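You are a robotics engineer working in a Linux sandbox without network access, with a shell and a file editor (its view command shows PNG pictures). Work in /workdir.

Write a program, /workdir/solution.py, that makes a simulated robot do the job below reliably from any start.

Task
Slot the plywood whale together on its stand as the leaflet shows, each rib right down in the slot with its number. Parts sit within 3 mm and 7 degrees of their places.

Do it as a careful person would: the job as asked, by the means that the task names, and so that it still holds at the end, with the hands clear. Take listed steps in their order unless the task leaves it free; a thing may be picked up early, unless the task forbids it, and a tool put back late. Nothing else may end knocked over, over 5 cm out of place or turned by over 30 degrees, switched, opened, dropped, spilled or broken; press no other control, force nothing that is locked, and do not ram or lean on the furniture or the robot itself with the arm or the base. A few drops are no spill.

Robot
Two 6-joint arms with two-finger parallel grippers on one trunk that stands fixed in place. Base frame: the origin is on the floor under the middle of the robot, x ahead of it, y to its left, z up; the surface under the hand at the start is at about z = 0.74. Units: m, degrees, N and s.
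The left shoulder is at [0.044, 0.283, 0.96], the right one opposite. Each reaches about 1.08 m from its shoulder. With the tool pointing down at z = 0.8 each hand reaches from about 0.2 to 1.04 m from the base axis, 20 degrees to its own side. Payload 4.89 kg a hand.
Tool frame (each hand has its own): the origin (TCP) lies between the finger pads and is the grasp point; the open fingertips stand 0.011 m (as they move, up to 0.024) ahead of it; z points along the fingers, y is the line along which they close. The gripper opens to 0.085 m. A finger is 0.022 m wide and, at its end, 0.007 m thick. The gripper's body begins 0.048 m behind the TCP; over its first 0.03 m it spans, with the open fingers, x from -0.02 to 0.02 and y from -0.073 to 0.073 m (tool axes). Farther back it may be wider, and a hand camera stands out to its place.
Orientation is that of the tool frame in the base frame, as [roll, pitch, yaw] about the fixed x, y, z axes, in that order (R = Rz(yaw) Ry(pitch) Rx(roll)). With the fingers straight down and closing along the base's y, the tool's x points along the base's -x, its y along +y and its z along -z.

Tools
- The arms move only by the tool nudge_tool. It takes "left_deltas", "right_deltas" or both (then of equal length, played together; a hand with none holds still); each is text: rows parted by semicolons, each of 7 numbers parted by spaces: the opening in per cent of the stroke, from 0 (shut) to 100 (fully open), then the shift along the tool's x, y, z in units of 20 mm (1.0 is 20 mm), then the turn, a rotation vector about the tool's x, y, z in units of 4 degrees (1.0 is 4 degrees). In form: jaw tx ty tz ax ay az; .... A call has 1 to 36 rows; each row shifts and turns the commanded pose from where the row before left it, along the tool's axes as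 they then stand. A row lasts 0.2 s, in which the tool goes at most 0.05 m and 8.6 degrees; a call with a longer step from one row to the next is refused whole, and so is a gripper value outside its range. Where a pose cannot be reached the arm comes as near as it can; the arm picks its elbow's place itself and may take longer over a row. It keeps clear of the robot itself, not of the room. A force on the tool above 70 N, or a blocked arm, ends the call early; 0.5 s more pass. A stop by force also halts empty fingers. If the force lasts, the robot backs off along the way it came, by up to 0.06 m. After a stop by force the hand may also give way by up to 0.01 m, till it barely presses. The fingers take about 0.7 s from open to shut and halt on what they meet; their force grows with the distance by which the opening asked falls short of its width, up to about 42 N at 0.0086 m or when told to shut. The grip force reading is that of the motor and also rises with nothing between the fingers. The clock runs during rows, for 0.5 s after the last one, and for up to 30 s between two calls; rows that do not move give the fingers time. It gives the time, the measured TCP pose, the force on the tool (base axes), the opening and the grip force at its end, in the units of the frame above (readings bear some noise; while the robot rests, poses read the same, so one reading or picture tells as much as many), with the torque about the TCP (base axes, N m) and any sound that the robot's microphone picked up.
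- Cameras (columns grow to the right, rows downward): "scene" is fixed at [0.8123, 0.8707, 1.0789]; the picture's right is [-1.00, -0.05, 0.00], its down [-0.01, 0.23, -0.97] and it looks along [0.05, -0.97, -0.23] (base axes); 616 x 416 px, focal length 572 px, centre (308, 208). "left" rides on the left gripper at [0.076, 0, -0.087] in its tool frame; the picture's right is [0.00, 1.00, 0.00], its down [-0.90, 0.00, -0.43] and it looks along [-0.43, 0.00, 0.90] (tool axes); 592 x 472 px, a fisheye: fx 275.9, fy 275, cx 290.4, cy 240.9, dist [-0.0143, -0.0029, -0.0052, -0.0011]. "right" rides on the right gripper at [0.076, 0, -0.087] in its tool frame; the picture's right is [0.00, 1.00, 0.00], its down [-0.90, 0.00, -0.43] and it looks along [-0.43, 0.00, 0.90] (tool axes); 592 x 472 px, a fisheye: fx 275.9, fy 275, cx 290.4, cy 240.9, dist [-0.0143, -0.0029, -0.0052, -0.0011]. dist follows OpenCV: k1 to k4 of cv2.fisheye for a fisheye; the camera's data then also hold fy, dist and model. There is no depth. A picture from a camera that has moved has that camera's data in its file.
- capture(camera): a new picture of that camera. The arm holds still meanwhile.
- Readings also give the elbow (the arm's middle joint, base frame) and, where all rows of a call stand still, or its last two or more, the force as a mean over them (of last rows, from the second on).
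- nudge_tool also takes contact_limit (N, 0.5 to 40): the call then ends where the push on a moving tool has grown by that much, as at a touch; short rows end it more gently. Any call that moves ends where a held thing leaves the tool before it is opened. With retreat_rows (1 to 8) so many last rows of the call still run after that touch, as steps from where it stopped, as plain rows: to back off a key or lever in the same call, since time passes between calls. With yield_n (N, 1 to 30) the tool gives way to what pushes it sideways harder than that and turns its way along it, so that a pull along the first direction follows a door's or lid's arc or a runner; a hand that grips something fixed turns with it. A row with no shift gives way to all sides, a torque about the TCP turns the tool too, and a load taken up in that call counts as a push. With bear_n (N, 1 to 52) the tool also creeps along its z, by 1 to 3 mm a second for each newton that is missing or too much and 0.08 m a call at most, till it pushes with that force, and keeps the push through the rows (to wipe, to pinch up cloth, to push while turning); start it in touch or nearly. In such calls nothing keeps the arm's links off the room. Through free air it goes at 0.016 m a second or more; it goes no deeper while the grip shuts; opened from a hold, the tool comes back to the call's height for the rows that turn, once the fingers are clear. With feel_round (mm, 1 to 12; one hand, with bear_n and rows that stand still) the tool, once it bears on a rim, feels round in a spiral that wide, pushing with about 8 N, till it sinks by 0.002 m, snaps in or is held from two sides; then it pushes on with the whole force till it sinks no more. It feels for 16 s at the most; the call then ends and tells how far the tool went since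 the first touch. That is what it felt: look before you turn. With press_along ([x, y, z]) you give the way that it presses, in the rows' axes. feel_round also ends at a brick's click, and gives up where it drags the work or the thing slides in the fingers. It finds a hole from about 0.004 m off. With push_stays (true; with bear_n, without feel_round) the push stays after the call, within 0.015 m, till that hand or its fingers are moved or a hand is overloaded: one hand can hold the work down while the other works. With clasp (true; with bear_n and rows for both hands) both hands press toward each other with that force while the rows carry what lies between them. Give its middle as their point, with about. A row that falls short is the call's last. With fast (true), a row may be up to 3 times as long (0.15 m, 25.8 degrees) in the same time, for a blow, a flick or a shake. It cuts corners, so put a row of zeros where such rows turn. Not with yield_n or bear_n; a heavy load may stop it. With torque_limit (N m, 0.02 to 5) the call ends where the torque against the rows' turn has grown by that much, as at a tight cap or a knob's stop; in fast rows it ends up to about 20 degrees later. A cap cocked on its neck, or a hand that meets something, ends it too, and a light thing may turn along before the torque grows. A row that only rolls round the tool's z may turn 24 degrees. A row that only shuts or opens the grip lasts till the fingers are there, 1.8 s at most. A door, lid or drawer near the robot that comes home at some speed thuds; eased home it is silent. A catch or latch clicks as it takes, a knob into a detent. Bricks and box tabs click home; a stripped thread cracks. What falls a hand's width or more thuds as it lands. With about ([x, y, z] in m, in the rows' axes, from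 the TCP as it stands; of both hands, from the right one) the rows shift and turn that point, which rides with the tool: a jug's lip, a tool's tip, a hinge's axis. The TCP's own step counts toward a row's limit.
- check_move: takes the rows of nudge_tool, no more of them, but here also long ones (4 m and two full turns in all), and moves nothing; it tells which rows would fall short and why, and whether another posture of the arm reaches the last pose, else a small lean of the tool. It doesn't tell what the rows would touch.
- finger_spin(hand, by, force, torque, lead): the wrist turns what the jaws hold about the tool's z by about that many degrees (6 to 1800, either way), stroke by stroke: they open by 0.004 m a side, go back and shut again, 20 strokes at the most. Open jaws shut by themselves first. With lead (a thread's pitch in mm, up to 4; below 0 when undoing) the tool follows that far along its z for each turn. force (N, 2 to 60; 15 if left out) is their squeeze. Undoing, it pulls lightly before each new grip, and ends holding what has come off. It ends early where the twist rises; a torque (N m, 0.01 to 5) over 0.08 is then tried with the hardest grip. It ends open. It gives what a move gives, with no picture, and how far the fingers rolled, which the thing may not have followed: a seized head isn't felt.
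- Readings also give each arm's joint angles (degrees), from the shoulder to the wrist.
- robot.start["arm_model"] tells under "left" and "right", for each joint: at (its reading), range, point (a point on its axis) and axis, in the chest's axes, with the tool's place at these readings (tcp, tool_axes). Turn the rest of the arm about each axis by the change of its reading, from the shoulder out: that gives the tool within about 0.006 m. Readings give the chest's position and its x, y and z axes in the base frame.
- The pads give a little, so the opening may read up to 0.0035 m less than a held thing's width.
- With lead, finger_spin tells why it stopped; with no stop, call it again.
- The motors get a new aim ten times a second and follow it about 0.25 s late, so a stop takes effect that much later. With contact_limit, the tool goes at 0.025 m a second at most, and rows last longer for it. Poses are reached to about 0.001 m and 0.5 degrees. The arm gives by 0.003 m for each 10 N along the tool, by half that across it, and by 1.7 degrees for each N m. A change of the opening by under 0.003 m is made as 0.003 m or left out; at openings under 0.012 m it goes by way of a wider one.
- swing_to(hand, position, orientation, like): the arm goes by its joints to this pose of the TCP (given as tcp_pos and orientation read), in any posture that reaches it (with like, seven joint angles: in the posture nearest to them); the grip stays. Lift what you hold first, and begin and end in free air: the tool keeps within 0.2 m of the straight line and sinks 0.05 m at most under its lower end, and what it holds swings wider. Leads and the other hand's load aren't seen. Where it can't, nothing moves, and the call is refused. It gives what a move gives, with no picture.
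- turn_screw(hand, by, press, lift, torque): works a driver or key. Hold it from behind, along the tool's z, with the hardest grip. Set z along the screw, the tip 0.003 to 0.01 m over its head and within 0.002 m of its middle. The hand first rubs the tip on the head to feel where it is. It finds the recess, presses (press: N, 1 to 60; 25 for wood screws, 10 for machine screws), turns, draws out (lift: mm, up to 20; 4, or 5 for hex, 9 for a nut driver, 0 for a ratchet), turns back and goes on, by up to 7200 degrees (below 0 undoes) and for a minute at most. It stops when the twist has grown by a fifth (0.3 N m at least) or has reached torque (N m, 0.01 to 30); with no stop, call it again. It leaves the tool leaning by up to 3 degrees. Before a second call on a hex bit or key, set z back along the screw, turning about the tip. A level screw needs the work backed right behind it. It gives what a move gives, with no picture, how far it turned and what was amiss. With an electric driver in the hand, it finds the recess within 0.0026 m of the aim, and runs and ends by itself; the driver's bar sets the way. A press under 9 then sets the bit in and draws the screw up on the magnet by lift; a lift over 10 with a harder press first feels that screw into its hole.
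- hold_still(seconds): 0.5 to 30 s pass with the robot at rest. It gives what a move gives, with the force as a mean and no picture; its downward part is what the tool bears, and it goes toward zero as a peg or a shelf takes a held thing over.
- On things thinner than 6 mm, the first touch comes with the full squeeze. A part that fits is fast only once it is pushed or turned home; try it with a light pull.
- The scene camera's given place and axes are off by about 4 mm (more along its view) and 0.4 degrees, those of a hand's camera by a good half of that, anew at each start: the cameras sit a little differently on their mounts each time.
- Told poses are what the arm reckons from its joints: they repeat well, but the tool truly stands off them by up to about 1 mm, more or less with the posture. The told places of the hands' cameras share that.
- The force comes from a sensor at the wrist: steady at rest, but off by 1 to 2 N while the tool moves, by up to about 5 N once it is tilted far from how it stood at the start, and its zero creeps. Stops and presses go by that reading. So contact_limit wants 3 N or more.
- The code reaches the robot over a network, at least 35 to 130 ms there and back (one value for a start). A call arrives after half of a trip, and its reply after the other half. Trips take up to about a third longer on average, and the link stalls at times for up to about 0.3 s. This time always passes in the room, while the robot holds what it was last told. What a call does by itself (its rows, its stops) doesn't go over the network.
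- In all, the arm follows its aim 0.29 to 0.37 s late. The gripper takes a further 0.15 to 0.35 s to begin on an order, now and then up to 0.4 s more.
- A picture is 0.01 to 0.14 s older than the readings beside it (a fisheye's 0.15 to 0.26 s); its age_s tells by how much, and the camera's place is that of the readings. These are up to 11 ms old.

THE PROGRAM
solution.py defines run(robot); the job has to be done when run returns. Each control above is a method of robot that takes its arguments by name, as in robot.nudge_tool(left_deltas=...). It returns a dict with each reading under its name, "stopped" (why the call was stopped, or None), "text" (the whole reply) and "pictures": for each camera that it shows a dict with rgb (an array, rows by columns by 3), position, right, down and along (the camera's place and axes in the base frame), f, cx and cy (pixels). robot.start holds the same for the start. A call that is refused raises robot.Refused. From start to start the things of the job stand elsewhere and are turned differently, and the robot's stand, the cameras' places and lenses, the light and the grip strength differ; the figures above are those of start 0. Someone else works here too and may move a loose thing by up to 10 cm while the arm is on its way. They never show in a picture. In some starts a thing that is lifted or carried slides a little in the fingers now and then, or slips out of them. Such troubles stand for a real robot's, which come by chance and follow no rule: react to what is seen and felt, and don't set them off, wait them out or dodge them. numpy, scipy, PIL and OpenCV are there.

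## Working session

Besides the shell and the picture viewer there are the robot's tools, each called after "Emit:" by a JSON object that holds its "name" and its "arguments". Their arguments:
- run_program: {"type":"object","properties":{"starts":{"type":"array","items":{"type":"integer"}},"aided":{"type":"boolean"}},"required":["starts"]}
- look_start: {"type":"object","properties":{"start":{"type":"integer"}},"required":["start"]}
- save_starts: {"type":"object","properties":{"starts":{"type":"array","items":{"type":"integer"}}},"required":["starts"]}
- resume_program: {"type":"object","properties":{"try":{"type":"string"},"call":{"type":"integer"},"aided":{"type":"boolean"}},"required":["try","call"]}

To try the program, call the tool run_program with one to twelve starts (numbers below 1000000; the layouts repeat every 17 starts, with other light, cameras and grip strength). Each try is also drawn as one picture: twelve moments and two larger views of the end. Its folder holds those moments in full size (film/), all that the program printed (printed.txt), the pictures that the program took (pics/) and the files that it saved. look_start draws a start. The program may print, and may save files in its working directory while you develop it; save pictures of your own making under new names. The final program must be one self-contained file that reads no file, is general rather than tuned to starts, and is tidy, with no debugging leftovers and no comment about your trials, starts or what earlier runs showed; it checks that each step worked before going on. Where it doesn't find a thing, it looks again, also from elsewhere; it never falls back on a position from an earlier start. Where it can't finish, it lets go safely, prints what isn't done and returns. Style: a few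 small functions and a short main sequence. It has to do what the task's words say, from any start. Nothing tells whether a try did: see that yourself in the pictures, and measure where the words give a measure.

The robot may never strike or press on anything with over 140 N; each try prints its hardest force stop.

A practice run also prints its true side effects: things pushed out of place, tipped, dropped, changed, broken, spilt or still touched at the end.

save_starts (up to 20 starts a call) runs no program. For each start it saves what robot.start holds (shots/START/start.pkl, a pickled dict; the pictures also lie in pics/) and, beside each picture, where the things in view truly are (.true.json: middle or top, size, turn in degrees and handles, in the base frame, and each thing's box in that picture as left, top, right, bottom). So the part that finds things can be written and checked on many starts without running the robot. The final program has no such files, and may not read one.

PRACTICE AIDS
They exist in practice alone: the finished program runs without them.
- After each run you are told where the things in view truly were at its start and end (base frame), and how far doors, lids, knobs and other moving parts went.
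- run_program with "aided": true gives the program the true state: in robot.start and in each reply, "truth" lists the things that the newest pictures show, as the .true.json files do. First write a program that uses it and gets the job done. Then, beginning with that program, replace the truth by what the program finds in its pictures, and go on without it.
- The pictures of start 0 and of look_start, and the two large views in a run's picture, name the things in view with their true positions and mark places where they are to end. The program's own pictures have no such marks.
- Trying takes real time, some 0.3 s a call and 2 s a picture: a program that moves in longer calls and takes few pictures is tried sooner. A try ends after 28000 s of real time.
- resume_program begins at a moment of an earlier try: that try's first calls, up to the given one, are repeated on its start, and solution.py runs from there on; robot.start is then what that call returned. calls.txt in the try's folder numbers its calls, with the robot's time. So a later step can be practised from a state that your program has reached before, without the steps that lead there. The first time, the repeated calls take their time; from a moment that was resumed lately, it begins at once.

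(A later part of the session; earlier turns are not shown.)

```bash
cd /workdir; ls; wc -l src/*.py whale.py; cat build.sh; cat full.py; cat ed.py
```

```text
__pycache__
ba.py
body.py
build.sh
cal4.pkl
cal_008.pkl
cal_011.pkl
cal_s18.pkl
cal_s19.pkl
cal_s20.pkl
cal_s21.pkl
cal_s22.pkl
cal_s23.pkl
cal_s24.pkl
cal_s25.pkl
col.py
core.py
det.py
dev.py
ed.py
ev.py
fit.py
full.py
fx.py
kin.py
leaf.py
m.py
models.py
mot.py
o1.txt
o2.txt
old
ov.py
ov2.py
pics
reach.py
reach2.py
rect.py
ref.py
rig.py
runs
shape.py
shape2.py
shots
slides.py
solution.py
spine.pkl
src
start0
t1.py
t2.py
t3.py
t4.py
t5.py
t6.py
t7.py
t8.py
t9.py
top.py
tr.py
v
whale.py
   258 src/a_geom.py
   123 src/b_vision.py
   111 src/c_arm.py
   116 src/d_bench.py
   167 src/e_find.py
   117 src/f_grip.py
   301 src/g_job.py
  1193 whale.py
  2386 total
#!/bin/sh
cd /workdir && cat src/[a-z]_*.py > whale.py && python -c "import whale"
import sys; sys.path.insert(0,'/workdir')
import dev,whale
def run(robot):
    dev.logged(); whale.run(dev.Proxy(robot))
def sub(f,a,b):
    f='/workdir/'+(f if '.' in f else 'src/'+[n for n in __import__('os').listdir('/workdir/src') if n.startswith(f+'_')][0])
    s=open(f).read(); assert s.count(a)==1,(f,a,s.count(a)); open(f,'w').write(s.replace(a,b))
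```

```bash
cd /workdir; cat src/a_geom.py src/b_vision.py
```

```text
"""Slot the plywood whale together on its stand.

Every thing is modelled as a flat outline with a thickness. The hand cameras find the things by colour and
then fit these models to the edges in their pictures. One hand carries a part over its place, both cameras
measure part and place together, and the part is lowered by feel. Poses are 4 x 4 matrices in metres;
outlines and small steps are in millimetres and degrees.
"""
import collections
import contextlib
import copy
import functools
import itertools

import cv2
import numpy as np
from numpy.linalg import inv, norm
from scipy.ndimage import gaussian_filter1d
from scipy.spatial.transform import Rotation

MM = 1e-3
TABLE = 0.74
ON_TABLE, IN_GROOVE = (6, 6, 0.1, 0.01, 0.01, 3), (0.2, 0.3, 3, 0.6, 0.3, 1)
IN_HOLDER, IN_CRADLE = (0.3, 1, 3, 1, 0.3, 1), (2, 0.1, 2, 0.1, 2, 0.1)
IN_HAND, IN_SEAT = (4, 1, 4, 2, 3, 2), (1, 1, 1, 1, 1, 1)
OF_MOUNT, OF_VIEW = (3, 3, 3, 0.4, 0.4, 0.4), (0.4, 0.4, 0.4, 0.08, 0.08, 0.08)


class Trouble(Exception):
    """A step did not work out."""


class Missing(Trouble):
    """A thing is not where it was thought to be."""


# ---------------------------------------------------------------- poses

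def shift(x=0.0, y=0.0, z=0.0):
    """A pose shifted by millimetres."""
    pose = np.eye(4)
    pose[:3, 3] = x * MM, y * MM, z * MM
    return pose


def turn(x=0.0, y=0.0, z=0.0):
    """A pose turned by a rotation vector in degrees."""
    pose = np.eye(4)
    pose[:3, :3] = cv2.Rodrigues(np.radians([x, y, z], dtype=float))[0]
    return pose


def nudged(pose, step):
    """The pose shifted and turned about its own origin, by a step in the outer axes."""
    return shift(*step[:3]) @ about(pose[:3, 3], turn(*step[3:])) @ pose


def about(point, pose):
    """The same turn about another point."""
    return shift(*point / MM) @ pose @ shift(*-point / MM)


def offset(start, goal):
    """The step from one pose to another, in the axes of the first."""
    pose = inv(start) @ goal
    return np.r_[pose[:3, 3] / MM, Rotation.from_matrix(pose[:3, :3]).as_rotvec(degrees=True)]


def near(pose, other, distance, angle):
    step = offset(pose, other)
    return norm(step[:3]) < distance and norm(step[3:]) < angle


def apply(pose, points):
    return points @ pose[:3, :3].T + pose[:3, 3]


def unit(vectors):
    return vectors / (norm(vectors, axis=-1, keepdims=True) + 1e-12)


def heading(direction):
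    return np.degrees(np.arctan2(direction[1], direction[0]))


# ---------------------------------------------------------------- shapes

class Plate:
    """An outline in the x-y plane, with holes, drawn out to both sides along z."""

    CELL, RIM = 0.25 * MM, 40 * MM

    def __init__(self, outline, thick=6.0, holes=(), creases=False, spacing=2.0):
        loops = [np.array(loop, float) * MM for loop in (outline, *holes)]
        self.half = thick * MM / 2
        self.low, self.high = np.r_[loops[0].min(0), -self.half], np.r_[loops[0].max(0), self.half]
        self.centre, self.radius = (self.low + self.high) / 2, norm(self.high - self.low) / 2
        self.corner = self.low[:2] - self.RIM
        mask = np.zeros(((self.high - self.low + 2 * self.RIM)[1::-1] / self.CELL).astype(int), np.uint8)
        cv2.fillPoly(mask, [np.int32((loop - self.corner) / self.CELL * 16) for loop in loops], 1, shift=4)
        self.field = (cv2.distanceTransform(1 - mask, cv2.DIST_L2, 5)
                      - cv2.distanceTransform(mask, cv2.DIST_L2, 5)) * self.CELL
        rows = list(self.edges(loops[0], 1, creases, spacing * MM))
        rows += [row for loop in loops[1:] for row in self.edges(loop, -1, True, MM)]
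        self.points, self.along, self.face_a, self.face_b, self.crease = map(np.array, zip(*rows))

    def edges(self, loop, sense, creases, spacing):
        """Edge points: place, direction, the two faces' normals, and if the edge shows between those faces."""
        z = np.array([0, 0, 1.0])
        loop = np.c_[loop, np.zeros(len(loop))]
        sides = np.roll(loop, -1, 0) - loop
        outward = np.cross(unit(sides), z) * sense * np.sign(np.cross(loop, sides)[:, 2].sum())

        def shares(length):
            count = int(np.ceil(length / spacing))
            return (np.arange(count) + 0.5) / count

        for k, (corner, side) in enumerate(zip(loop, sides)):
            for share, face in itertools.product(shares(norm(side)), (z, -z)):
                yield corner + share * side + face * self.half, unit(side), face, outward[k], creases
            if outward[k - 1] @ side < 0:
                sharp = creases and outward[k - 1] @ outward[k] < 0.5
                for share in shares(2 * self.half):
                    yield corner + z * self.half * (2 * share - 1), z, outward[k - 1], outward[k], sharp

    def flat_distance(self, points):
        """How far points lie outside the outline; below zero inside it."""
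        cells = ((points[..., :2] - self.corner) / self.CELL + 0.5).astype(int)
        rows, columns = self.field.shape
        return self.field[cells[..., 1].clip(0, rows - 1), cells[..., 0].clip(0, columns - 1)]

    def distance(self, points):
        flat, deep = self.flat_distance(points), abs(points[..., 2]) - self.half
        return np.where((flat > 0) & (deep > 0), np.hypot(flat, deep), np.maximum(flat, deep))

    def hit(self, eye, rays):
        """How far each ray goes till it enters the plate; infinite if it misses."""
        ends = (np.array([self.low, self.high])[:, None] - eye) / (rays + 1e-12)
        enter, leave = np.maximum(ends.min(0).max(1), 30 * MM), ends.max(0).min(1)
        depth = np.full(len(rays), np.inf)
        through = np.flatnonzero(leave > enter)
        if len(through):
            steps = enter[through, None] + (leave - enter)[through, None] * np.linspace(0.001, 0.999, 32)
            inside = self.flat_distance(eye + steps[..., None] * rays[through, None]) < 0
            depth[through] = np.where(inside, steps, np.inf).min(1)
        return depth


def gap(shapes, others):
    """The least distance in mm, up to 40, between two lists of (plate, pose)."""
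    least = Plate.RIM
    for (a, pose_a), (b, pose_b) in itertools.product(shapes, others):
        if norm(apply(pose_a, a.centre) - apply(pose_b, b.centre)) - a.radius - b.radius < least:
            relative = inv(pose_a) @ pose_b
            least = min(least, a.distance(apply(relative, b.points)).min(),
                        b.distance(apply(inv(relative), a.points)).min())
    return least / MM


def clearance(shapes, others):
    """The same, with the table top counted among the others."""
    return min(gap(shapes, others), *((apply(pose, plate.points)[:, 2].min() - TABLE) / MM for plate, pose in shapes))


class Thing:
    """Something that rides on its base, as a rib does on a rack, a hand or the spine.

    Its play tells how far it may be off its local pose, along and about the axes of the base. Its rest is
    how it lies on the table, its seat is where it belongs in the whale, and its home is where it was taken from.
    """

    def __init__(self, name, plate=None, base=None, local=None, colour="ply lit", rest=shift(z=3)):
        self.name, self.plate, self.base, self.local, self.play = name, plate, base, local, ON_TABLE
        self.colour, self.rest, self.seat, self.home = colour, rest, None, None

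    @property
    def known(self):
        return self.local is not None and (self.base is None or self.base.known)

    @property
    def pose(self):
        return self.base.pose @ self.local if self.base else self.local

    @property
    def shape(self):
        return self.plate, self.pose

    @property
    def middle(self):
        return apply(self.pose, self.plate.centre)

    def rides_on(self, other):
        return self is other or bool(self.base and self.base.rides_on(other))

    def put(self, base, local, play):
        self.base, self.local, self.play = base, local, play


# ---------------------------------------------------------------- the kit's outlines

def mirrored(half):
    return [*half, *[(-x, y) for x, y in half[::-1] if x]]


def box(left, right, bottom, top):
    return [(left, bottom), (right, bottom), (right, top), (left, top)]


def slot(x, end, first, second):
    """A slot for 6 mm ply with a chamfered mouth, whose lips lie at the heights first and second."""
    way = np.sign(first - end)
    neck = way * min(way * first, way * second) - way * 4.8
    return [(x + way * dx, y) for dx, y in
            ((5.1, first), (3.15, neck), (3.15, end), (-3.15, end), (-3.15, neck), (-5.1, second))]


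def rib_outline(width, height):
    """The origin is the end of the slot."""
    angles = np.radians(np.arange(-90, 91, 6))
    xs = width / 2 * np.cos(angles).clip(1e-9) ** 0.84
    ys = height * (0.535 * np.sign(angles) * abs(np.sin(angles)) ** 0.84 - 0.035)
    bottom = -height / 2
    return mirrored([(3.15, 0), (3.15, bottom + 4.5), (5.2, bottom), (max(np.interp(bottom, ys, xs), 5.5), bottom),
                     *[(x, y) for x, y in zip(xs[:-1], ys) if y > bottom + 0.3 and x > 6], (0, -bottom)])


def stand_outline():
    angles = np.radians(np.arange(0, 91, 15))
    corner = np.c_[115 + 20 * np.cos(angles), 32 + 20 * np.sin(angles)]
    return np.r_[corner, corner[::-1] * [-1, 1], -corner, corner[::-1] * [1, -1]]


def grooved(half_width, grooves):
    """The section of a rack; the origin is on the floor of the grooves."""
    cuts = [(x + dx, y) for x in grooves[::-1] for dx, y in ((3.3, 14), (3.3, 0), (-3.3, 0), (-3.3, 14))]
    return [(-half_width, -6), (half_width, -6), (half_width, 14), *cuts, (-half_width, 14)]


RIB_SIZES = [(96, 94), (89, 90), (81.5, 85), (74, 78), (67, 71), (60, 64), (53, 58), (46, 51), (39, 44), (32, 37)]
# The spine's slots from the head on, the spout's first: place, end, and the heights of the two lips.
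SLOTS = [(-131.5, 44.0, 64.0, 61.0), (-103.6, 18.0, 63.5, 64.7), (-77.5, 16.4, 59.2, 60.8), (-51.5, 13.6, 54.1, 56.0),
         (-25.5, 10.6, 48.1, 50.4), (0.5, 8.2, 42.1, 44.4), (26.5, 6.9, 37.6, 39.1), (52.5, 7.2, 34.7, 35.6),
         (78.5, 9.8, 34.3, 34.6), (104.5, 14.4, 35.7, 35.3), (130.5, 20.8, 38.9, 37.9)]
POST_AT, NOTCH_HEIGHT, TENON_AT = 91, 58, (186.5, 68.6)
SPINE = [(-168.4, 19.4), (-167.1, 4.8), (-163.1, -7.6), (-154.1, -18.8), (-144.9, -24.6), (-130.4, -27.6),
         *slot(-POST_AT, 0, -27.6, -27.6), (-20.6, -27.5), (19, -25.3), (48.5, -21.3), (68.9, -16.8),
         *slot(POST_AT, 0, -11.9, -9), (117.4, -1.5), (138.2, 7), (156.6, 15.6), (175.6, 27.4), (188.1, 39.2),
         (197.6, 52.6), (201, 66.3), (201, 68.6), (195.5, 68.6), (195.5, 78.8), (193.5, 82.8), (179.5, 82.8),
         (177.5, 78.8), (177.5, 68.6), (171.5, 68.6), (167.9, 60.1), (162.8, 53.4), (154.5, 47.4), (144.5, 42.5),
         *[point for cut in SLOTS[::-1] for point in slot(*cut)], (-146.1, 56.9), (-155.8, 49.7), (-163.4, 39.6),
         (-166.8, 29)]
POST = mirrored([(12, -15), (12, 0), (23, 0), (23, 5), (16, 21), (14, 66), (12, 70), (5, 70), (3.15, 65), (3.15, 57)])
SPOUT = mirrored([(3.15, 0), (3.15, -8.3), (5.3, -12.9), (11.8, -12.9), (11, 13), (11.4, 19.7), (12.4, 24.1),
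                  (14.9, 26.5), (19, 27.6), (21.4, 27.1), (24.3, 24.3), (25.8, 24.2), (27.9, 27.8), (27.9, 33.1),
                  (25, 38.4), (21.1, 41.5), (18.5, 41.7), (12.3, 39.9), (10, 40.1), (7, 47), (0, 53)])
FLUKE = mirrored([(0, -21), (10, -19.8), (20, -15.7), (30, -10), (40, -1), (48, 10), (53, 20), (56, 37), (45, 32),
                  (34, 29), (20, 28), (12, 26.3), (0, 20.5)])
CRADLE = mirrored([(33, 0), (33, 14), (24, 14), (24, 4.5)])
GROOVES = (-75, 0, 75)


# ---------------------------------------------------------------- fitting outlines to pictures

WIDE, FINE = (8, 6, 4, 3, 2, 2), (4, 3, 2, 2)


class View(Thing):
    """A fisheye picture, with the pose of its camera and the shapes of the hands at that moment."""

    def __init__(self, picture, tool, camera, hands):
        super().__init__("view", None, Thing("tool", local=tool), camera.local)
        self.picture, self.camera, self.hands = picture, camera, hands
        self.rgb = picture["rgb"].astype(np.float32)
        self.centre, self.focal = np.array([picture["cx"], picture["cy"]]), np.array([picture["f"], picture["fy"]])

    def project(self, points):
        own = apply(inv(self.pose), points)
        across = np.hypot(own[..., 0], own[..., 1]) + 1e-12
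        angle = np.minimum(np.arctan2(across, own[..., 2]), 1.35)
        scale = angle * np.polyval([*self.picture["dist"][::-1], 1], angle ** 2) / across
        return own[..., :2] * scale[..., None] * self.focal + self.centre

    def shows(self, pixels):
        inside = (pixels > 5) & (pixels < np.array(self.rgb.shape[1::-1]) - 6)
        return inside.all(-1) & (norm(pixels - self.centre, axis=-1) < 278)


def sample(image, pixels):
    """An image's values at pixel places; zero outside it."""
    flat = pixels.reshape(-1, 2).astype(np.float32)
    padded = np.resize(flat, (len(flat) // 1024 + 1, 1024, 2))
    values = cv2.remap(image, padded, None, cv2.INTER_LINEAR).reshape(-1, *image.shape[2:])
    return values[:len(flat)].reshape(*pixels.shape[:-1], *image.shape[2:])


def hidden(eye, points, shapes, slack):
    """Which points lie more than slack behind any of the shapes."""
    rays, reach = unit(points - eye), norm(points - eye, axis=1)
    covered = np.zeros(len(points), bool)
    for plate, pose in shapes:
        covered |= plate.hit(apply(inv(pose), eye), rays @ pose[:3, :3]) < reach - slack
    return covered


def seen_edges(view, thing, scene):
    """The thing's edge points that show: places, pixels, normals in the picture, and pixels per metre along those."""
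    plate, pose, eye = thing.plate, thing.pose, view.pose[:3, 3]
    sight = unit(apply(inv(pose), eye) - plate.points)
    a, b = (sight * plate.face_a).sum(1), (sight * plate.face_b).sum(1)
    chosen = ((a * b < 0) | (plate.crease & (a > 0) & (b > 0))) & (abs((sight * plate.along).sum(1)) < 0.95)
    points, along = apply(pose, plate.points[chosen]), plate.along[chosen] @ pose[:3, :3].T
    across = unit(np.cross(along, points - eye))
    across *= np.sign((across @ pose[:3, :3] * (plate.face_a + plate.face_b)[chosen]).sum(1))[:, None]
    pixels = view.project(points)
    others = view.hands + [other.shape for other in scene if other is not thing]
    margin = across * norm(points - eye, axis=1)[:, None] * 0.008
    good = view.shows(pixels) & ~hidden(eye, points + 0.5 * MM * across, [thing.shape] + others, 1.5 * MM)
    for side in (margin, -margin):
        good[good] = ~hidden(eye, (points + side)[good], others, 5 * MM)
    points, pixels, along, across = points[good], pixels[good], along[good], across[good]
    normals = unit(view.project(points + along * 1e-5) - pixels)[:, ::-1] * [1, -1]
    slopes = ((view.project(points[:, None] + np.eye(3) * 1e-5) - pixels[:, None]) * normals[:, None]).sum(2) / 1e-5
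    outward = np.sign((slopes * across).sum(1))[:, None]
    return points, pixels, normals * outward, slopes * outward


def edge_offsets(view, pixels, normals, span):
    """For each edge point the likeliest edge within span: its offset in pixels and a weight for its strength."""
    steps = np.arange(-span - 2, span + 2.1, 0.5)
    tangents = normals[:, ::-1] * [1, -1]
    spots = (pixels[:, None, None] + steps[:, None, None] * normals[:, None, None]
             + np.array([-1.5, 0, 1.5])[:, None] * tangents[:, None, None])
    strength = norm(gaussian_filter1d(sample(view.rgb, spots).mean(2), 1.6, axis=1, order=1), axis=2)
    before, here, after, steps = strength[:, 3:-5], strength[:, 4:-4], strength[:, 5:-3], steps[4:-4]
    score = here * ((here >= before) & (here > after)) * np.exp(-2 * (steps / span) ** 2)
    at = np.arange(len(score)), score.argmax(1)
    fine = 0.25 * (before[at] - after[at]) / np.minimum(before[at] - 2 * here[at] + after[at], -1e-6)
    return steps[at[1]] + fine.clip(-0.25, 0.25), (score[at] > 0) * here[at] ** 2 / (here[at] ** 2 + 4)


def levers(node, points, slopes):
    """Pixels by which edge points move for each mm and degree that the node is nudged."""
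    axes = node.base.pose[:3, :3] if node.base else np.eye(3)
    return np.c_[slopes @ axes * MM, np.radians(np.cross(points - node.pose[:3, 3], slopes) @ axes)]


def fit(views, things, scene, freedoms, spans=WIDE):
    """Nudge groups of things and views, each within its spread, till the things' edges match the pictures."""
    stiffness = np.diag(1 / np.square([spread for _, spread in freedoms]).ravel())
    total = np.zeros(len(stiffness))
    for span in spans:
        rows, misses, weights = [], [], []
        for view, thing in itertools.product(views, things):
            points, pixels, normals, slopes = seen_edges(view, thing, scene)
            miss, weight = edge_offsets(view, pixels, normals, span)
            row = np.zeros((len(points), len(freedoms), 6))
            for k, (nodes, _) in enumerate(freedoms):
                for node in nodes:
                    if node is view or thing.rides_on(node):
                        row[:, k] += levers(node, points, -slopes if node is view else slopes)
            rows.append(row.reshape(-1, len(total)))
            misses.append(miss)
            weights.append(weight)
        rows, misses, weights = map(np.concatenate, (rows, misses, weights))
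        step = np.zeros(len(total))
        for _ in range(6):
            trust = 0.5 * weights / (1 + (4 * (misses - rows @ step) / span) ** 2) ** 2
            step = np.linalg.solve(rows.T * trust @ rows + stiffness, rows.T * trust @ misses - stiffness @ total)
        total += step
        for (nodes, _), share in zip(freedoms, step.reshape(-1, 6)):
            for node in nodes:
                node.local = nudged(node.local, share)


def match(views, thing, scene):
    """The share of the thing's visible edge points that lie on an edge in the pictures."""
    hits = []
    for view in views:
        _, pixels, normals, _ = seen_edges(view, thing, scene)
        miss, weight = edge_offsets(view, pixels, normals, 3)
        hits.extend(weight * (abs(miss) < 1))
    return np.sum(hits) / max(len(hits), 25)
```

```bash
cd /workdir; cat src/c_arm.py src/d_bench.py src/e_find.py
```

```text
# ---------------------------------------------------------------- the arms

DOWN = turn(y=180)
MOUNT = shift(75.7, 0, -87.3) @ turn(y=-25.5) @ turn(z=90)
SIDEWAYS = turn(z=90) @ turn(x=90)
STROKE = 85.3


def tip_ahead(width):
    """How far the fingertips stand ahead of the TCP at this opening."""
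    return 24 - 13 * (width / STROKE) ** 2.5


@functools.lru_cache(None)
def hand_plates(width):
    """The gripper at this opening, as (plate, pose in the tool frame)."""
    half, tip = width / 2, tip_ahead(width)
    finger = [(half + x, tip + z) for x, z in ((0, 0), (7, 0), (7, -6), (13, -6), (13, -38), (0, -38))]
    links = [(0, -45), (0.45 * half, -45), (half, tip - 38), (half + 14, tip - 36), (half + 31, tip - 44),
             (64 + half / 5, -62), (64 + half / 5, -92)]
    return [(Plate(finger, 22), SIDEWAYS), (Plate([(-x, z) for x, z in finger], 22), SIDEWAYS),
            (Plate(mirrored(links), 38, spacing=4), SIDEWAYS),
            (Plate(box(-58, 40, -260, -80), 80, spacing=6), turn(x=90)),
            (Plate(box(40, 98, -125, -78), 50, spacing=6), turn(x=90))]


def hand_shapes(pose, width):
    return [(plate, pose @ local) for plate, local in hand_plates(round(width))]


def swing_and_yaw(pose):
    """The tool's lean from straight down as a rotation vector, and its yaw."""
    axis = np.cross([0, 0, -1], pose[:3, 2])
    swing = unit(axis) * np.degrees(np.arctan2(norm(axis), -pose[2, 2]))
    return np.r_[swing[:2], heading((turn(*-swing) @ pose @ DOWN)[:3, 0])]


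def between(start, goal, stride=30.0):
    """Poses from start to goal, at most stride mm apart; the yaw never passes through the back."""
    a, b = (np.r_[pose[:3, 3] / MM, swing_and_yaw(pose)] for pose in (start, goal))
    count = int(np.ceil(max(norm((b - a)[:3]) / stride, norm((b - a)[3:]) / min(stride / 4, 7), 1e-6)))
    return [shift(*c[:3]) @ turn(*c[3:5]) @ turn(z=c[5]) @ DOWN for c in np.linspace(a, b, count + 1)[1:]]


class Arm(Thing):
    """One arm. Its pose is the measured TCP, and aim is the commanded one."""

    def __init__(self, robot, side):
        super().__init__(side)
        self.robot, self.sign = robot, 1 if side == "left" else -1
        self.shoulder = np.array(robot.start["chest position"]) + [0.06, 0.42 * self.sign, 0]
        self.berth = shift(480, 430 * self.sign, 1040) @ DOWN
        self.camera = Thing("camera", None, self, MOUNT)
        self.read(robot.start)
        self.aim, self.jaw, self.other = self.pose, STROKE, None

    def read(self, reply):
        self.local = shift(*np.divide(reply[self.name + "_tcp_pos"], MM))
        self.local[:3, :3] = Rotation.from_euler("xyz", reply[self.name + "_orientation"], degrees=True).as_matrix()
        self.force, self.width = np.array(reply[self.name + "_wrist_force"]), reply[self.name + "_width"] / MM

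    def spare_reach(self, poses):
        """How many mm the arm could stretch beyond each pose; below zero if it cannot take the pose."""
        across, ahead = poses[..., :3, 1], poses[..., :3, 2]
        wrist = poses[..., :3, 3] - 0.242 * ahead - self.shoulder
        aside = np.arcsin(0.134 / np.maximum(norm(wrist[..., :2], axis=-1), 0.2))
        azimuth = np.arctan2(wrist[..., 1], wrist[..., 0]) + self.sign * aside
        normal = np.stack([-np.sin(azimuth), np.cos(azimuth), 0 * azimuth], -1)
        link = unit(np.cross(ahead, normal))
        stretch = norm(np.cross(wrist - 0.1 * link, normal), axis=-1)
        awkward = ((across * np.cross(link, ahead)).sum(-1) < -0.94) | (abs((ahead * normal).sum(-1)) > 0.96)
        return np.where(awkward | (stretch < 0.25), -1000, (0.817 - stretch) / MM)

    def move(self, *goals, stride=30.0, rest=0, **options):
        """Go straight through the goals. Tells why the arm stopped early, if it did."""
        rows = []
        for goal in goals:
            if rows and near(self.aim, goal, 0.01, 0.01):
                continue
            rows += [np.zeros(6)] * (2 if rows else 0)
            for pose in between(self.aim, goal, stride):
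                rows.append(offset(self.aim, pose) / [20, 20, 20, 4, 4, 4])
                self.aim = pose
        rows += [np.zeros(6)] * rest
        for first in range(0, len(rows), 36):
            text = "; ".join(" ".join(f"{value:.5f}" for value in (100 * self.jaw / STROKE, *row))
                             for row in rows[first:first + 36])
            reply = self.robot.nudge_tool(**{self.name + "_deltas": text}, **options)
            self.read(reply)
            if reply["stopped"] or not near(self.aim, self.pose, 8 + norm(self.force), 8):
                self.aim = self.pose
                return reply["stopped"] or "fell short"
        return None

    def set_jaw(self, width):
        self.jaw = width
        self.move(rest=1)

    def look(self):
        picture = self.robot.capture(camera=self.name)["pictures"][self.name]
        axes, tool = np.array([picture["right"], picture["down"], picture["along"]]).T, self.pose.copy()
        tool[:3, :3] = Rotation.from_matrix(axes @ MOUNT[:3, :3].T).as_matrix()
        hands = [shape for arm in (self, self.other) for shape in hand_shapes(arm.pose, arm.width)]
        return View(picture, tool, self.camera, hands)

    def looking_at(self, point, azimuth, elevation, distance):
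        """The tool pose from which the camera sees the point well clear of the fingers."""
        line = shift(*np.divide(point, MM)) @ turn(z=azimuth) @ turn(y=elevation)
        return line @ shift(x=-distance) @ turn(y=75) @ turn(z=90) @ inv(MOUNT)


# ---------------------------------------------------------------- the bench: what is where, and the ways between

MARGIN = 20


class Bench:
    """The two arms and all the things. A thing whose pose is not known is left out of the scene."""

    def __init__(self, robot):
        self.arms = self.left, self.right = Arm(robot, "left"), Arm(robot, "right")
        self.left.other, self.right.other = self.right, self.left
        self.slack = OF_MOUNT
        sockets = [box(x - 3.2, x + 3.2, -12.25, 12.25) for x in (-POST_AT, POST_AT)]
        self.stand = Thing("stand", Plate(stand_outline(), 24, sockets, True, 3), colour="walnut", rest=shift(z=12))
        self.racks = [Thing("rack", Plate(grooved(95, GROOVES), 200, [], True, 4), colour="grey",
                            rest=shift(z=6) @ turn(x=90)) for _ in range(2)]
        self.holder = Thing("holder", Plate(grooved(19, [0]), 160, [], True, 4), rest=shift(z=6) @ turn(x=90))
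        self.cradle = Thing("cradle", Plate(CRADLE, 38, [], True, 3), rest=turn(x=90))
        self.posts = [Thing(f"post {k}", Plate(POST, creases=True)) for k in (1, 2)]
        self.ribs = [Thing(f"rib {k}", Plate(rib_outline(*size))) for k, size in enumerate(RIB_SIZES, 1)]
        self.spine, self.spout = Thing("spine", Plate(SPINE)), Thing("spout", Plate(SPOUT), colour="blue")
        self.fluke = Thing("fluke", Plate(FLUKE, 6, [box(-3.15, 3.15, -9.15, 9.15)], True))
        self.spine.put(self.holder, turn(y=-90) @ shift(61, 26.2) @ turn(z=-3.5), IN_HOLDER)
        self.fluke.put(self.cradle, turn(x=-90) @ shift(0, -9.5, 17), IN_CRADLE)
        self.parts = [*self.posts, self.spine, *self.ribs, self.spout, self.fluke]
        for post, x in zip(self.posts, (-POST_AT, POST_AT)):
            post.seat = Thing("seat", None, self.stand, shift(x, 0, 13) @ SIDEWAYS)
        self.spine.seat = Thing("seat", None, self.stand, shift(0, 0, 12 + NOTCH_HEIGHT) @ turn(x=90))
        for part, (x, end, _, _) in zip([self.spout, *self.ribs], SLOTS):
            part.seat = Thing("seat", None, self.spine, shift(x, end) @ turn(y=90))
        self.fluke.seat = Thing("seat", None, self.spine, shift(*TENON_AT) @ shift(y=3) @ inv(SIDEWAYS))

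    @property
    def scene(self):
        things = [self.stand, *self.racks, self.holder, self.cradle, *self.parts]
        return [thing for thing in things if thing.known]

    def supports(self, part):
        """What the part is slotted into."""
        return [self.stand] if part in self.posts else self.posts if part is self.spine else [self.spine]

    def load(self, arm):
        return next((part for part in self.parts if part.base is arm), None)

    def room(self, arm, pose):
        """The least distance in mm from the hand at this pose, and from what it holds, to anything else."""
        moving = hand_shapes(pose, arm.width if self.load(arm) else arm.jaw)
        moving += [(part.plate, pose @ part.local) for part in self.scene if part.base is arm]
        fixed = [thing.shape for thing in self.scene if thing.base is not arm]
        return clearance(moving, fixed + hand_shapes(arm.other.pose, arm.other.width))

    def is_free(self, arm, corners, need):
        poses = [pose for a, b in zip(corners, corners[1:]) for pose in between(a, b, 12)]
        return arm.spare_reach(np.array(poses)).min() > 0 and all(self.room(arm, pose) > need for pose in poses)

    def ways_out(self, arm, pose, height):
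        """Free ways from a pose up to a height, with a step aside first if something hangs over it."""
        need = min(self.room(arm, pose) - 2, MARGIN)
        inward = unit((arm.shoulder - pose[:3, 3])[:2])
        asides = [np.zeros(3), -50 * pose[:3, 2], *(turn(z=angle)[:3, 0] * 50 for angle in range(0, 360, 45))]
        for aside, back in itertools.product(asides, (0, 60, 140)):
            first = shift(*aside) @ pose
            top = shift(*inward * back, max(height - first[2, 3], 0) / MM) @ first
            if self.room(arm, top) > MARGIN and self.is_free(arm, [pose, first, top], need):
                yield [first, top]

    def route(self, arm, goal):
        """Corners of a way to the goal that the arm can follow without touching anything, or None."""
        if arm.spare_reach(goal) < 0:
            return None
        if self.is_free(arm, [arm.aim, goal], MARGIN):
            return [goal]
        for rise in (0, 0.04, 0.08, 0.14):
            height = max(arm.aim[2, 3], goal[2, 3]) + rise
            ends = [itertools.islice(self.ways_out(arm, pose, height), 2) for pose in (arm.aim, goal)]
            for out, down in itertools.product(*ends):
                if self.is_free(arm, [out[1], down[1]], MARGIN):
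                    return [*out, *down[::-1], goal]
        return None

    def travel(self, arm, goal):
        way = self.route(arm, goal)
        stopped = arm.move(*way, rest=1) if way else "no free way"
        if stopped:
            raise Trouble(f"the {arm.name} arm did not get there: {stopped}")

    def park(self, arm):
        """Take the arm out of the way; the other one first, if that blocks it."""
        if not near(arm.aim, arm.berth, 5, 5):
            if not self.route(arm, arm.berth):
                self.travel(arm.other, arm.other.berth)
            self.travel(arm, arm.berth)

    def view_of(self, arm, point, azimuth, elevation, distance):
        """A picture of the point from about this direction and distance."""
        for further, higher, aside in itertools.product((0, 40, 90), (0, 12, -12), (0, 15, -15, 35, -35)):
            pose = arm.looking_at(point, azimuth + aside, elevation + higher, distance + further)
            if arm.spare_reach(pose) > 10 and self.room(arm, pose) > MARGIN + 5 and self.route(arm, pose):
                self.travel(arm, pose)
                return arm.look()
        raise Trouble(f"the {arm.name} hand has no place to look from")

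    def track(self, views, things, spans=WIDE):
        """Bring the things, and what they stand on, up to date with new pictures."""
        loose = [thing for thing in self.scene if any(other.rides_on(thing) for other in things)]
        freedoms = [([thing], thing.play) for thing in loose] + [([view], OF_VIEW) for view in views]
        fit(views, loose, self.scene, freedoms, spans)

    def calibrate(self, views):
        """Find how the cameras sit on their mounts, from pictures of the same things from several sides."""
        mounts = [([arm.camera, *(view for view in views if view.camera is arm.camera)], OF_MOUNT) for arm in self.arms]
        still = [thing for thing in self.scene if thing.base not in self.arms]
        fit(views, still, still, [([thing], thing.play) for thing in still] + mounts)
        self.slack = OF_VIEW


# ---------------------------------------------------------------- finding things by colour

# Log colours against the table top's: brightness, red over green, blue over green.
COLOURS = {"table": (0, 0, 0), "walnut": (-0.32, 0.05, 0.1), "grey": (-0.5, -0.16, 0.26), "ply": (0.2, -0.1, 0.05),
           "lit": (0.5, -0.16, 0.13), "blue": (-0.2, -0.6, 0.6), "pale": (0.45, -0.2, 0.31), "black": (-1.4, -0.25, 0.4)}
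COLOUR_SPREAD = (0.22, 0.035, 0.06)
FAIR, GOOD = 0.55, 0.72
OVERVIEWS = [[(0.78, 0.3, 0, 58, 380), (0.97, 0.25, -5, 55, 360), (0.86, 0, -30, 50, 380)],
             [(0.8, 0.35, -25, 42, 340), (0.95, 0.3, 0, 75, 380), (0.85, 0.15, 20, 45, 360)]]
CLOSE_UPS = [(0, 0, -80, 45, 250), (0, 0, 0, 75, 250), (0, 0, 30, 40, 250)]
CELL = 5 * MM
GRID = np.mgrid[0.4:1.35:CELL, -0.8:0.8:CELL, 0:1].reshape(3, 190, 320).transpose(1, 2, 0)


@functools.lru_cache(16)
def colour_shares(view):
    """For each colour, a picture of how likely each pixel has it."""
    red, green, blue = np.log(cv2.GaussianBlur(view.rgb, (0, 0), 0.8) + 8).transpose(2, 0, 1)
    tints = np.dstack([green, red - green, blue - green])
    pixels = view.project(GRID[40:130:2, 70:250:2] + [0, 0, TABLE])
    top = sample(tints, pixels[view.shows(pixels)])
    warmth = top[:, 1] - top[:, 2]
    tints -= np.median(top[warmth >= np.percentile(warmth, 40)], axis=0)
    misfit = np.square((tints[:, :, None] - list(COLOURS.values())) / COLOUR_SPREAD).sum(3)
    odds = np.exp((misfit.min(2, keepdims=True) - misfit) / 2).astype(np.float32)
    return {colour: odds[..., k] / odds.sum(2) for k, colour in enumerate(COLOURS)}


def evidence(views, colour, points):
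    """In what share of the pictures the points have this colour. The black of the fingers has no vote."""
    votes, voters = np.zeros(points.shape[:-1]), 0.3
    for view in views:
        pixels, shares = view.project(points), colour_shares(view)
        votes += view.shows(pixels) * sum(sample(shares[name], pixels) for name in colour.split())
        voters += view.shows(pixels) * (1 - sample(shares["black"], pixels))
    return np.float32(votes / voters)


@functools.lru_cache(None)
def probes(plate):
    """Points in the plate's middle plane, with weights: above zero inside it, below zero just outside."""
    step = max(plate.radius / 14, 3 * MM)
    axes = [np.arange(low - 3 * step, high + 3 * step, step) for low, high in zip(plate.low, plate.high)]
    thin = np.argmin(plate.high - plate.low)
    axes[thin] = plate.centre[[thin]]
    points = np.array(list(itertools.product(*axes)))
    depth = plate.distance(points) / step
    inside, outside = depth < 0, (depth > 0.6) & (depth < 2.5)
    return points[inside | outside], (inside / inside.sum() - outside / outside.sum())[inside | outside]


def likely_places(views, thing, rest, yaws, area):
    """Scores and poses, the best first, at which the thing's colour shows in its shape if it lies as in rest."""
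    points, weights = probes(thing.plate)
    points, (rows, columns, _) = apply(rest, points), GRID.shape
    levels = np.round(points[:, 2], 2)
    maps = {level: np.pad(evidence(views, thing.colour, GRID + [0, 0, points[levels == level, 2].mean()]), 80)
            for level in set(levels)}
    scores = np.zeros((len(yaws), rows, columns), np.float32)
    for score, yaw in zip(scores, yaws):
        cells = np.round(apply(turn(z=yaw), points) / CELL).astype(int) + 80
        for level, weight, (i, j, _) in zip(levels, weights.tolist(), cells):
            score += weight * maps[level][i:i + rows, j:j + columns]
    scores *= area
    while True:
        k, i, j = np.unravel_index(scores.argmax(), scores.shape)
        yield scores[k, i, j], shift(*GRID[i, j] / MM) @ turn(z=yaws[k]) @ rest
        scores[abs(np.subtract(yaws, yaws[k])) < 15, max(i - 10, 0):i + 11, max(j - 10, 0):j + 11] = 0


def try_places(bench, views, thing, cue, places, spans):
    """Fit the thing from each (base, local pose, play) on, and keep the one at which the cue matches best."""
    best, found = FAIR, (thing.base, thing.local, thing.play)
    for place in places:
        thing.put(*place)
        trial = [copy.copy(view) for view in views]
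        fit(trial, [cue], bench.scene, [([thing], thing.play)] + [([view], bench.slack) for view in trial], spans)
        quality = match(trial, cue, bench.scene)
        if quality > best:
            best, found = quality, (thing.base, thing.local, thing.play)
        if best > GOOD:
            break
    thing.put(*found)
    return best > FAIR


def cue_for(bench, thing):
    """What the thing is known by: the holder and the cradle by the part that they hold."""
    held = [part for part in (bench.spine, bench.fluke) if part.base is thing and part.local is not None]
    return held[0] if held else thing


def find_on_table(bench, views, thing, yaws):
    cue = cue_for(bench, thing)
    carried = cue.local if cue is not thing else np.eye(4)
    area = np.ones(GRID.shape[:2])
    for other in bench.scene:
        if other is not thing and other.name == thing.name:
            area *= norm(GRID[..., :2] - other.middle[:2], axis=2) > 0.15
    places = likely_places(views, cue, shift(z=TABLE / MM) @ thing.rest @ carried, yaws, area)
    poses = [pose @ inv(carried) for score, pose in itertools.islice(places, 5) if score > 0.15]
    poses += [shift(*aside) @ pose for pose in poses[:2] for aside in ((6, 0), (-6, 0), (0, 6), (0, -6))]
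    return try_places(bench, views, thing, cue, [(None, pose, ON_TABLE) for pose in poses], (12, 8, 6, 4, 3, 2))


def find_in_racks(bench, views, part):
    """Search the free stretches of the racks' grooves for the part."""
    points, weights = probes(part.plate)
    shown = points[:, 1] - part.plate.low[1] > 16 * MM
    weights = np.where(weights > 0, 1 / (weights[shown] > 0).sum(), -1 / (weights[shown] < 0).sum())[shown]
    options = []
    for rack, x in itertools.product([rack for rack in bench.racks if rack.known], GROOVES):
        sights = [rack.middle - view.pose[:3, 3] for view in views]
        facing = [view for view, sight in zip(views, sights) if abs(unit(sight) @ rack.pose[:3, 0]) > norm(sight)]
        places = [shift(x, -part.plate.low[1] / MM, z) @ turn(y=-90) for z in range(-90, 91, 5)]
        spots = np.array([apply(rack.pose @ place, points[shown]) for place in places])
        scores = evidence(facing, part.colour, spots) @ weights
        others = [(other.plate, other.local) for other in bench.parts if other.base is rack and other is not part]
        options += [(score, rack, place) for score, place in zip(scores, places)
                    if score > 0.03 and gap([(part.plate, place)], others) > 0]
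    places = [(rack, place, IN_GROOVE) for _, rack, place in sorted(options, key=lambda option: -option[0])[:40]]
    return try_places(bench, views, part, part, places, (5, 4, 3, 2))


def stays(bench, views, thing):
    """Tell if the thing is still where it was, and forget its place if not."""
    cue = cue_for(bench, thing)
    if not (thing.known and try_places(bench, views, thing, cue, [(thing.base, thing.local, thing.play)], WIDE)):
        thing.local = None
    return thing.known


def look_round(bench, centre, spots):
    """Pictures of each (x, y, azimuth, elevation, distance) from the centre, mirrored for the right hand."""
    views = []
    for arm in sorted(bench.arms, key=lambda arm: abs(arm.pose[1, 3])):
        bench.park(arm.other)
        views += [bench.view_of(arm, np.add(centre, [x, y * arm.sign, 0]), azimuth * arm.sign, elevation, distance)
                  for x, y, azimuth, elevation, distance in spots]
    return views


def survey(bench):
    """Find everything that is not in a hand, looking again from elsewhere while something is missing."""
    views = []
    for spots in OVERVIEWS:
        views += look_round(bench, (0, 0, TABLE + 0.02), spots)
        for thing in (bench.holder, bench.cradle, bench.stand):
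            if not stays(bench, views, thing):
                find_on_table(bench, views, thing, range(-180, 0 if thing is bench.stand else 180, 6))
        if not bench.stand.known:
            continue
        views += look_round(bench, bench.stand.middle, CLOSE_UPS)
        bench.calibrate(views)
        for rack in [rack for rack in bench.racks if not stays(bench, views, rack)]:
            find_on_table(bench, views, rack, range(-90, 90, 6))
        loose = [part for part in bench.parts if part.base not in bench.arms]
        for part in sorted(loose, key=lambda part: -part.plate.radius):
            if not stays(bench, views, part):
                find_in_racks(bench, views, part)
        if all(part.known for part in bench.parts):
            break
    if not bench.stand.known:
        raise Trouble("the stand is nowhere to be seen")
    bench.calibrate(views)
```

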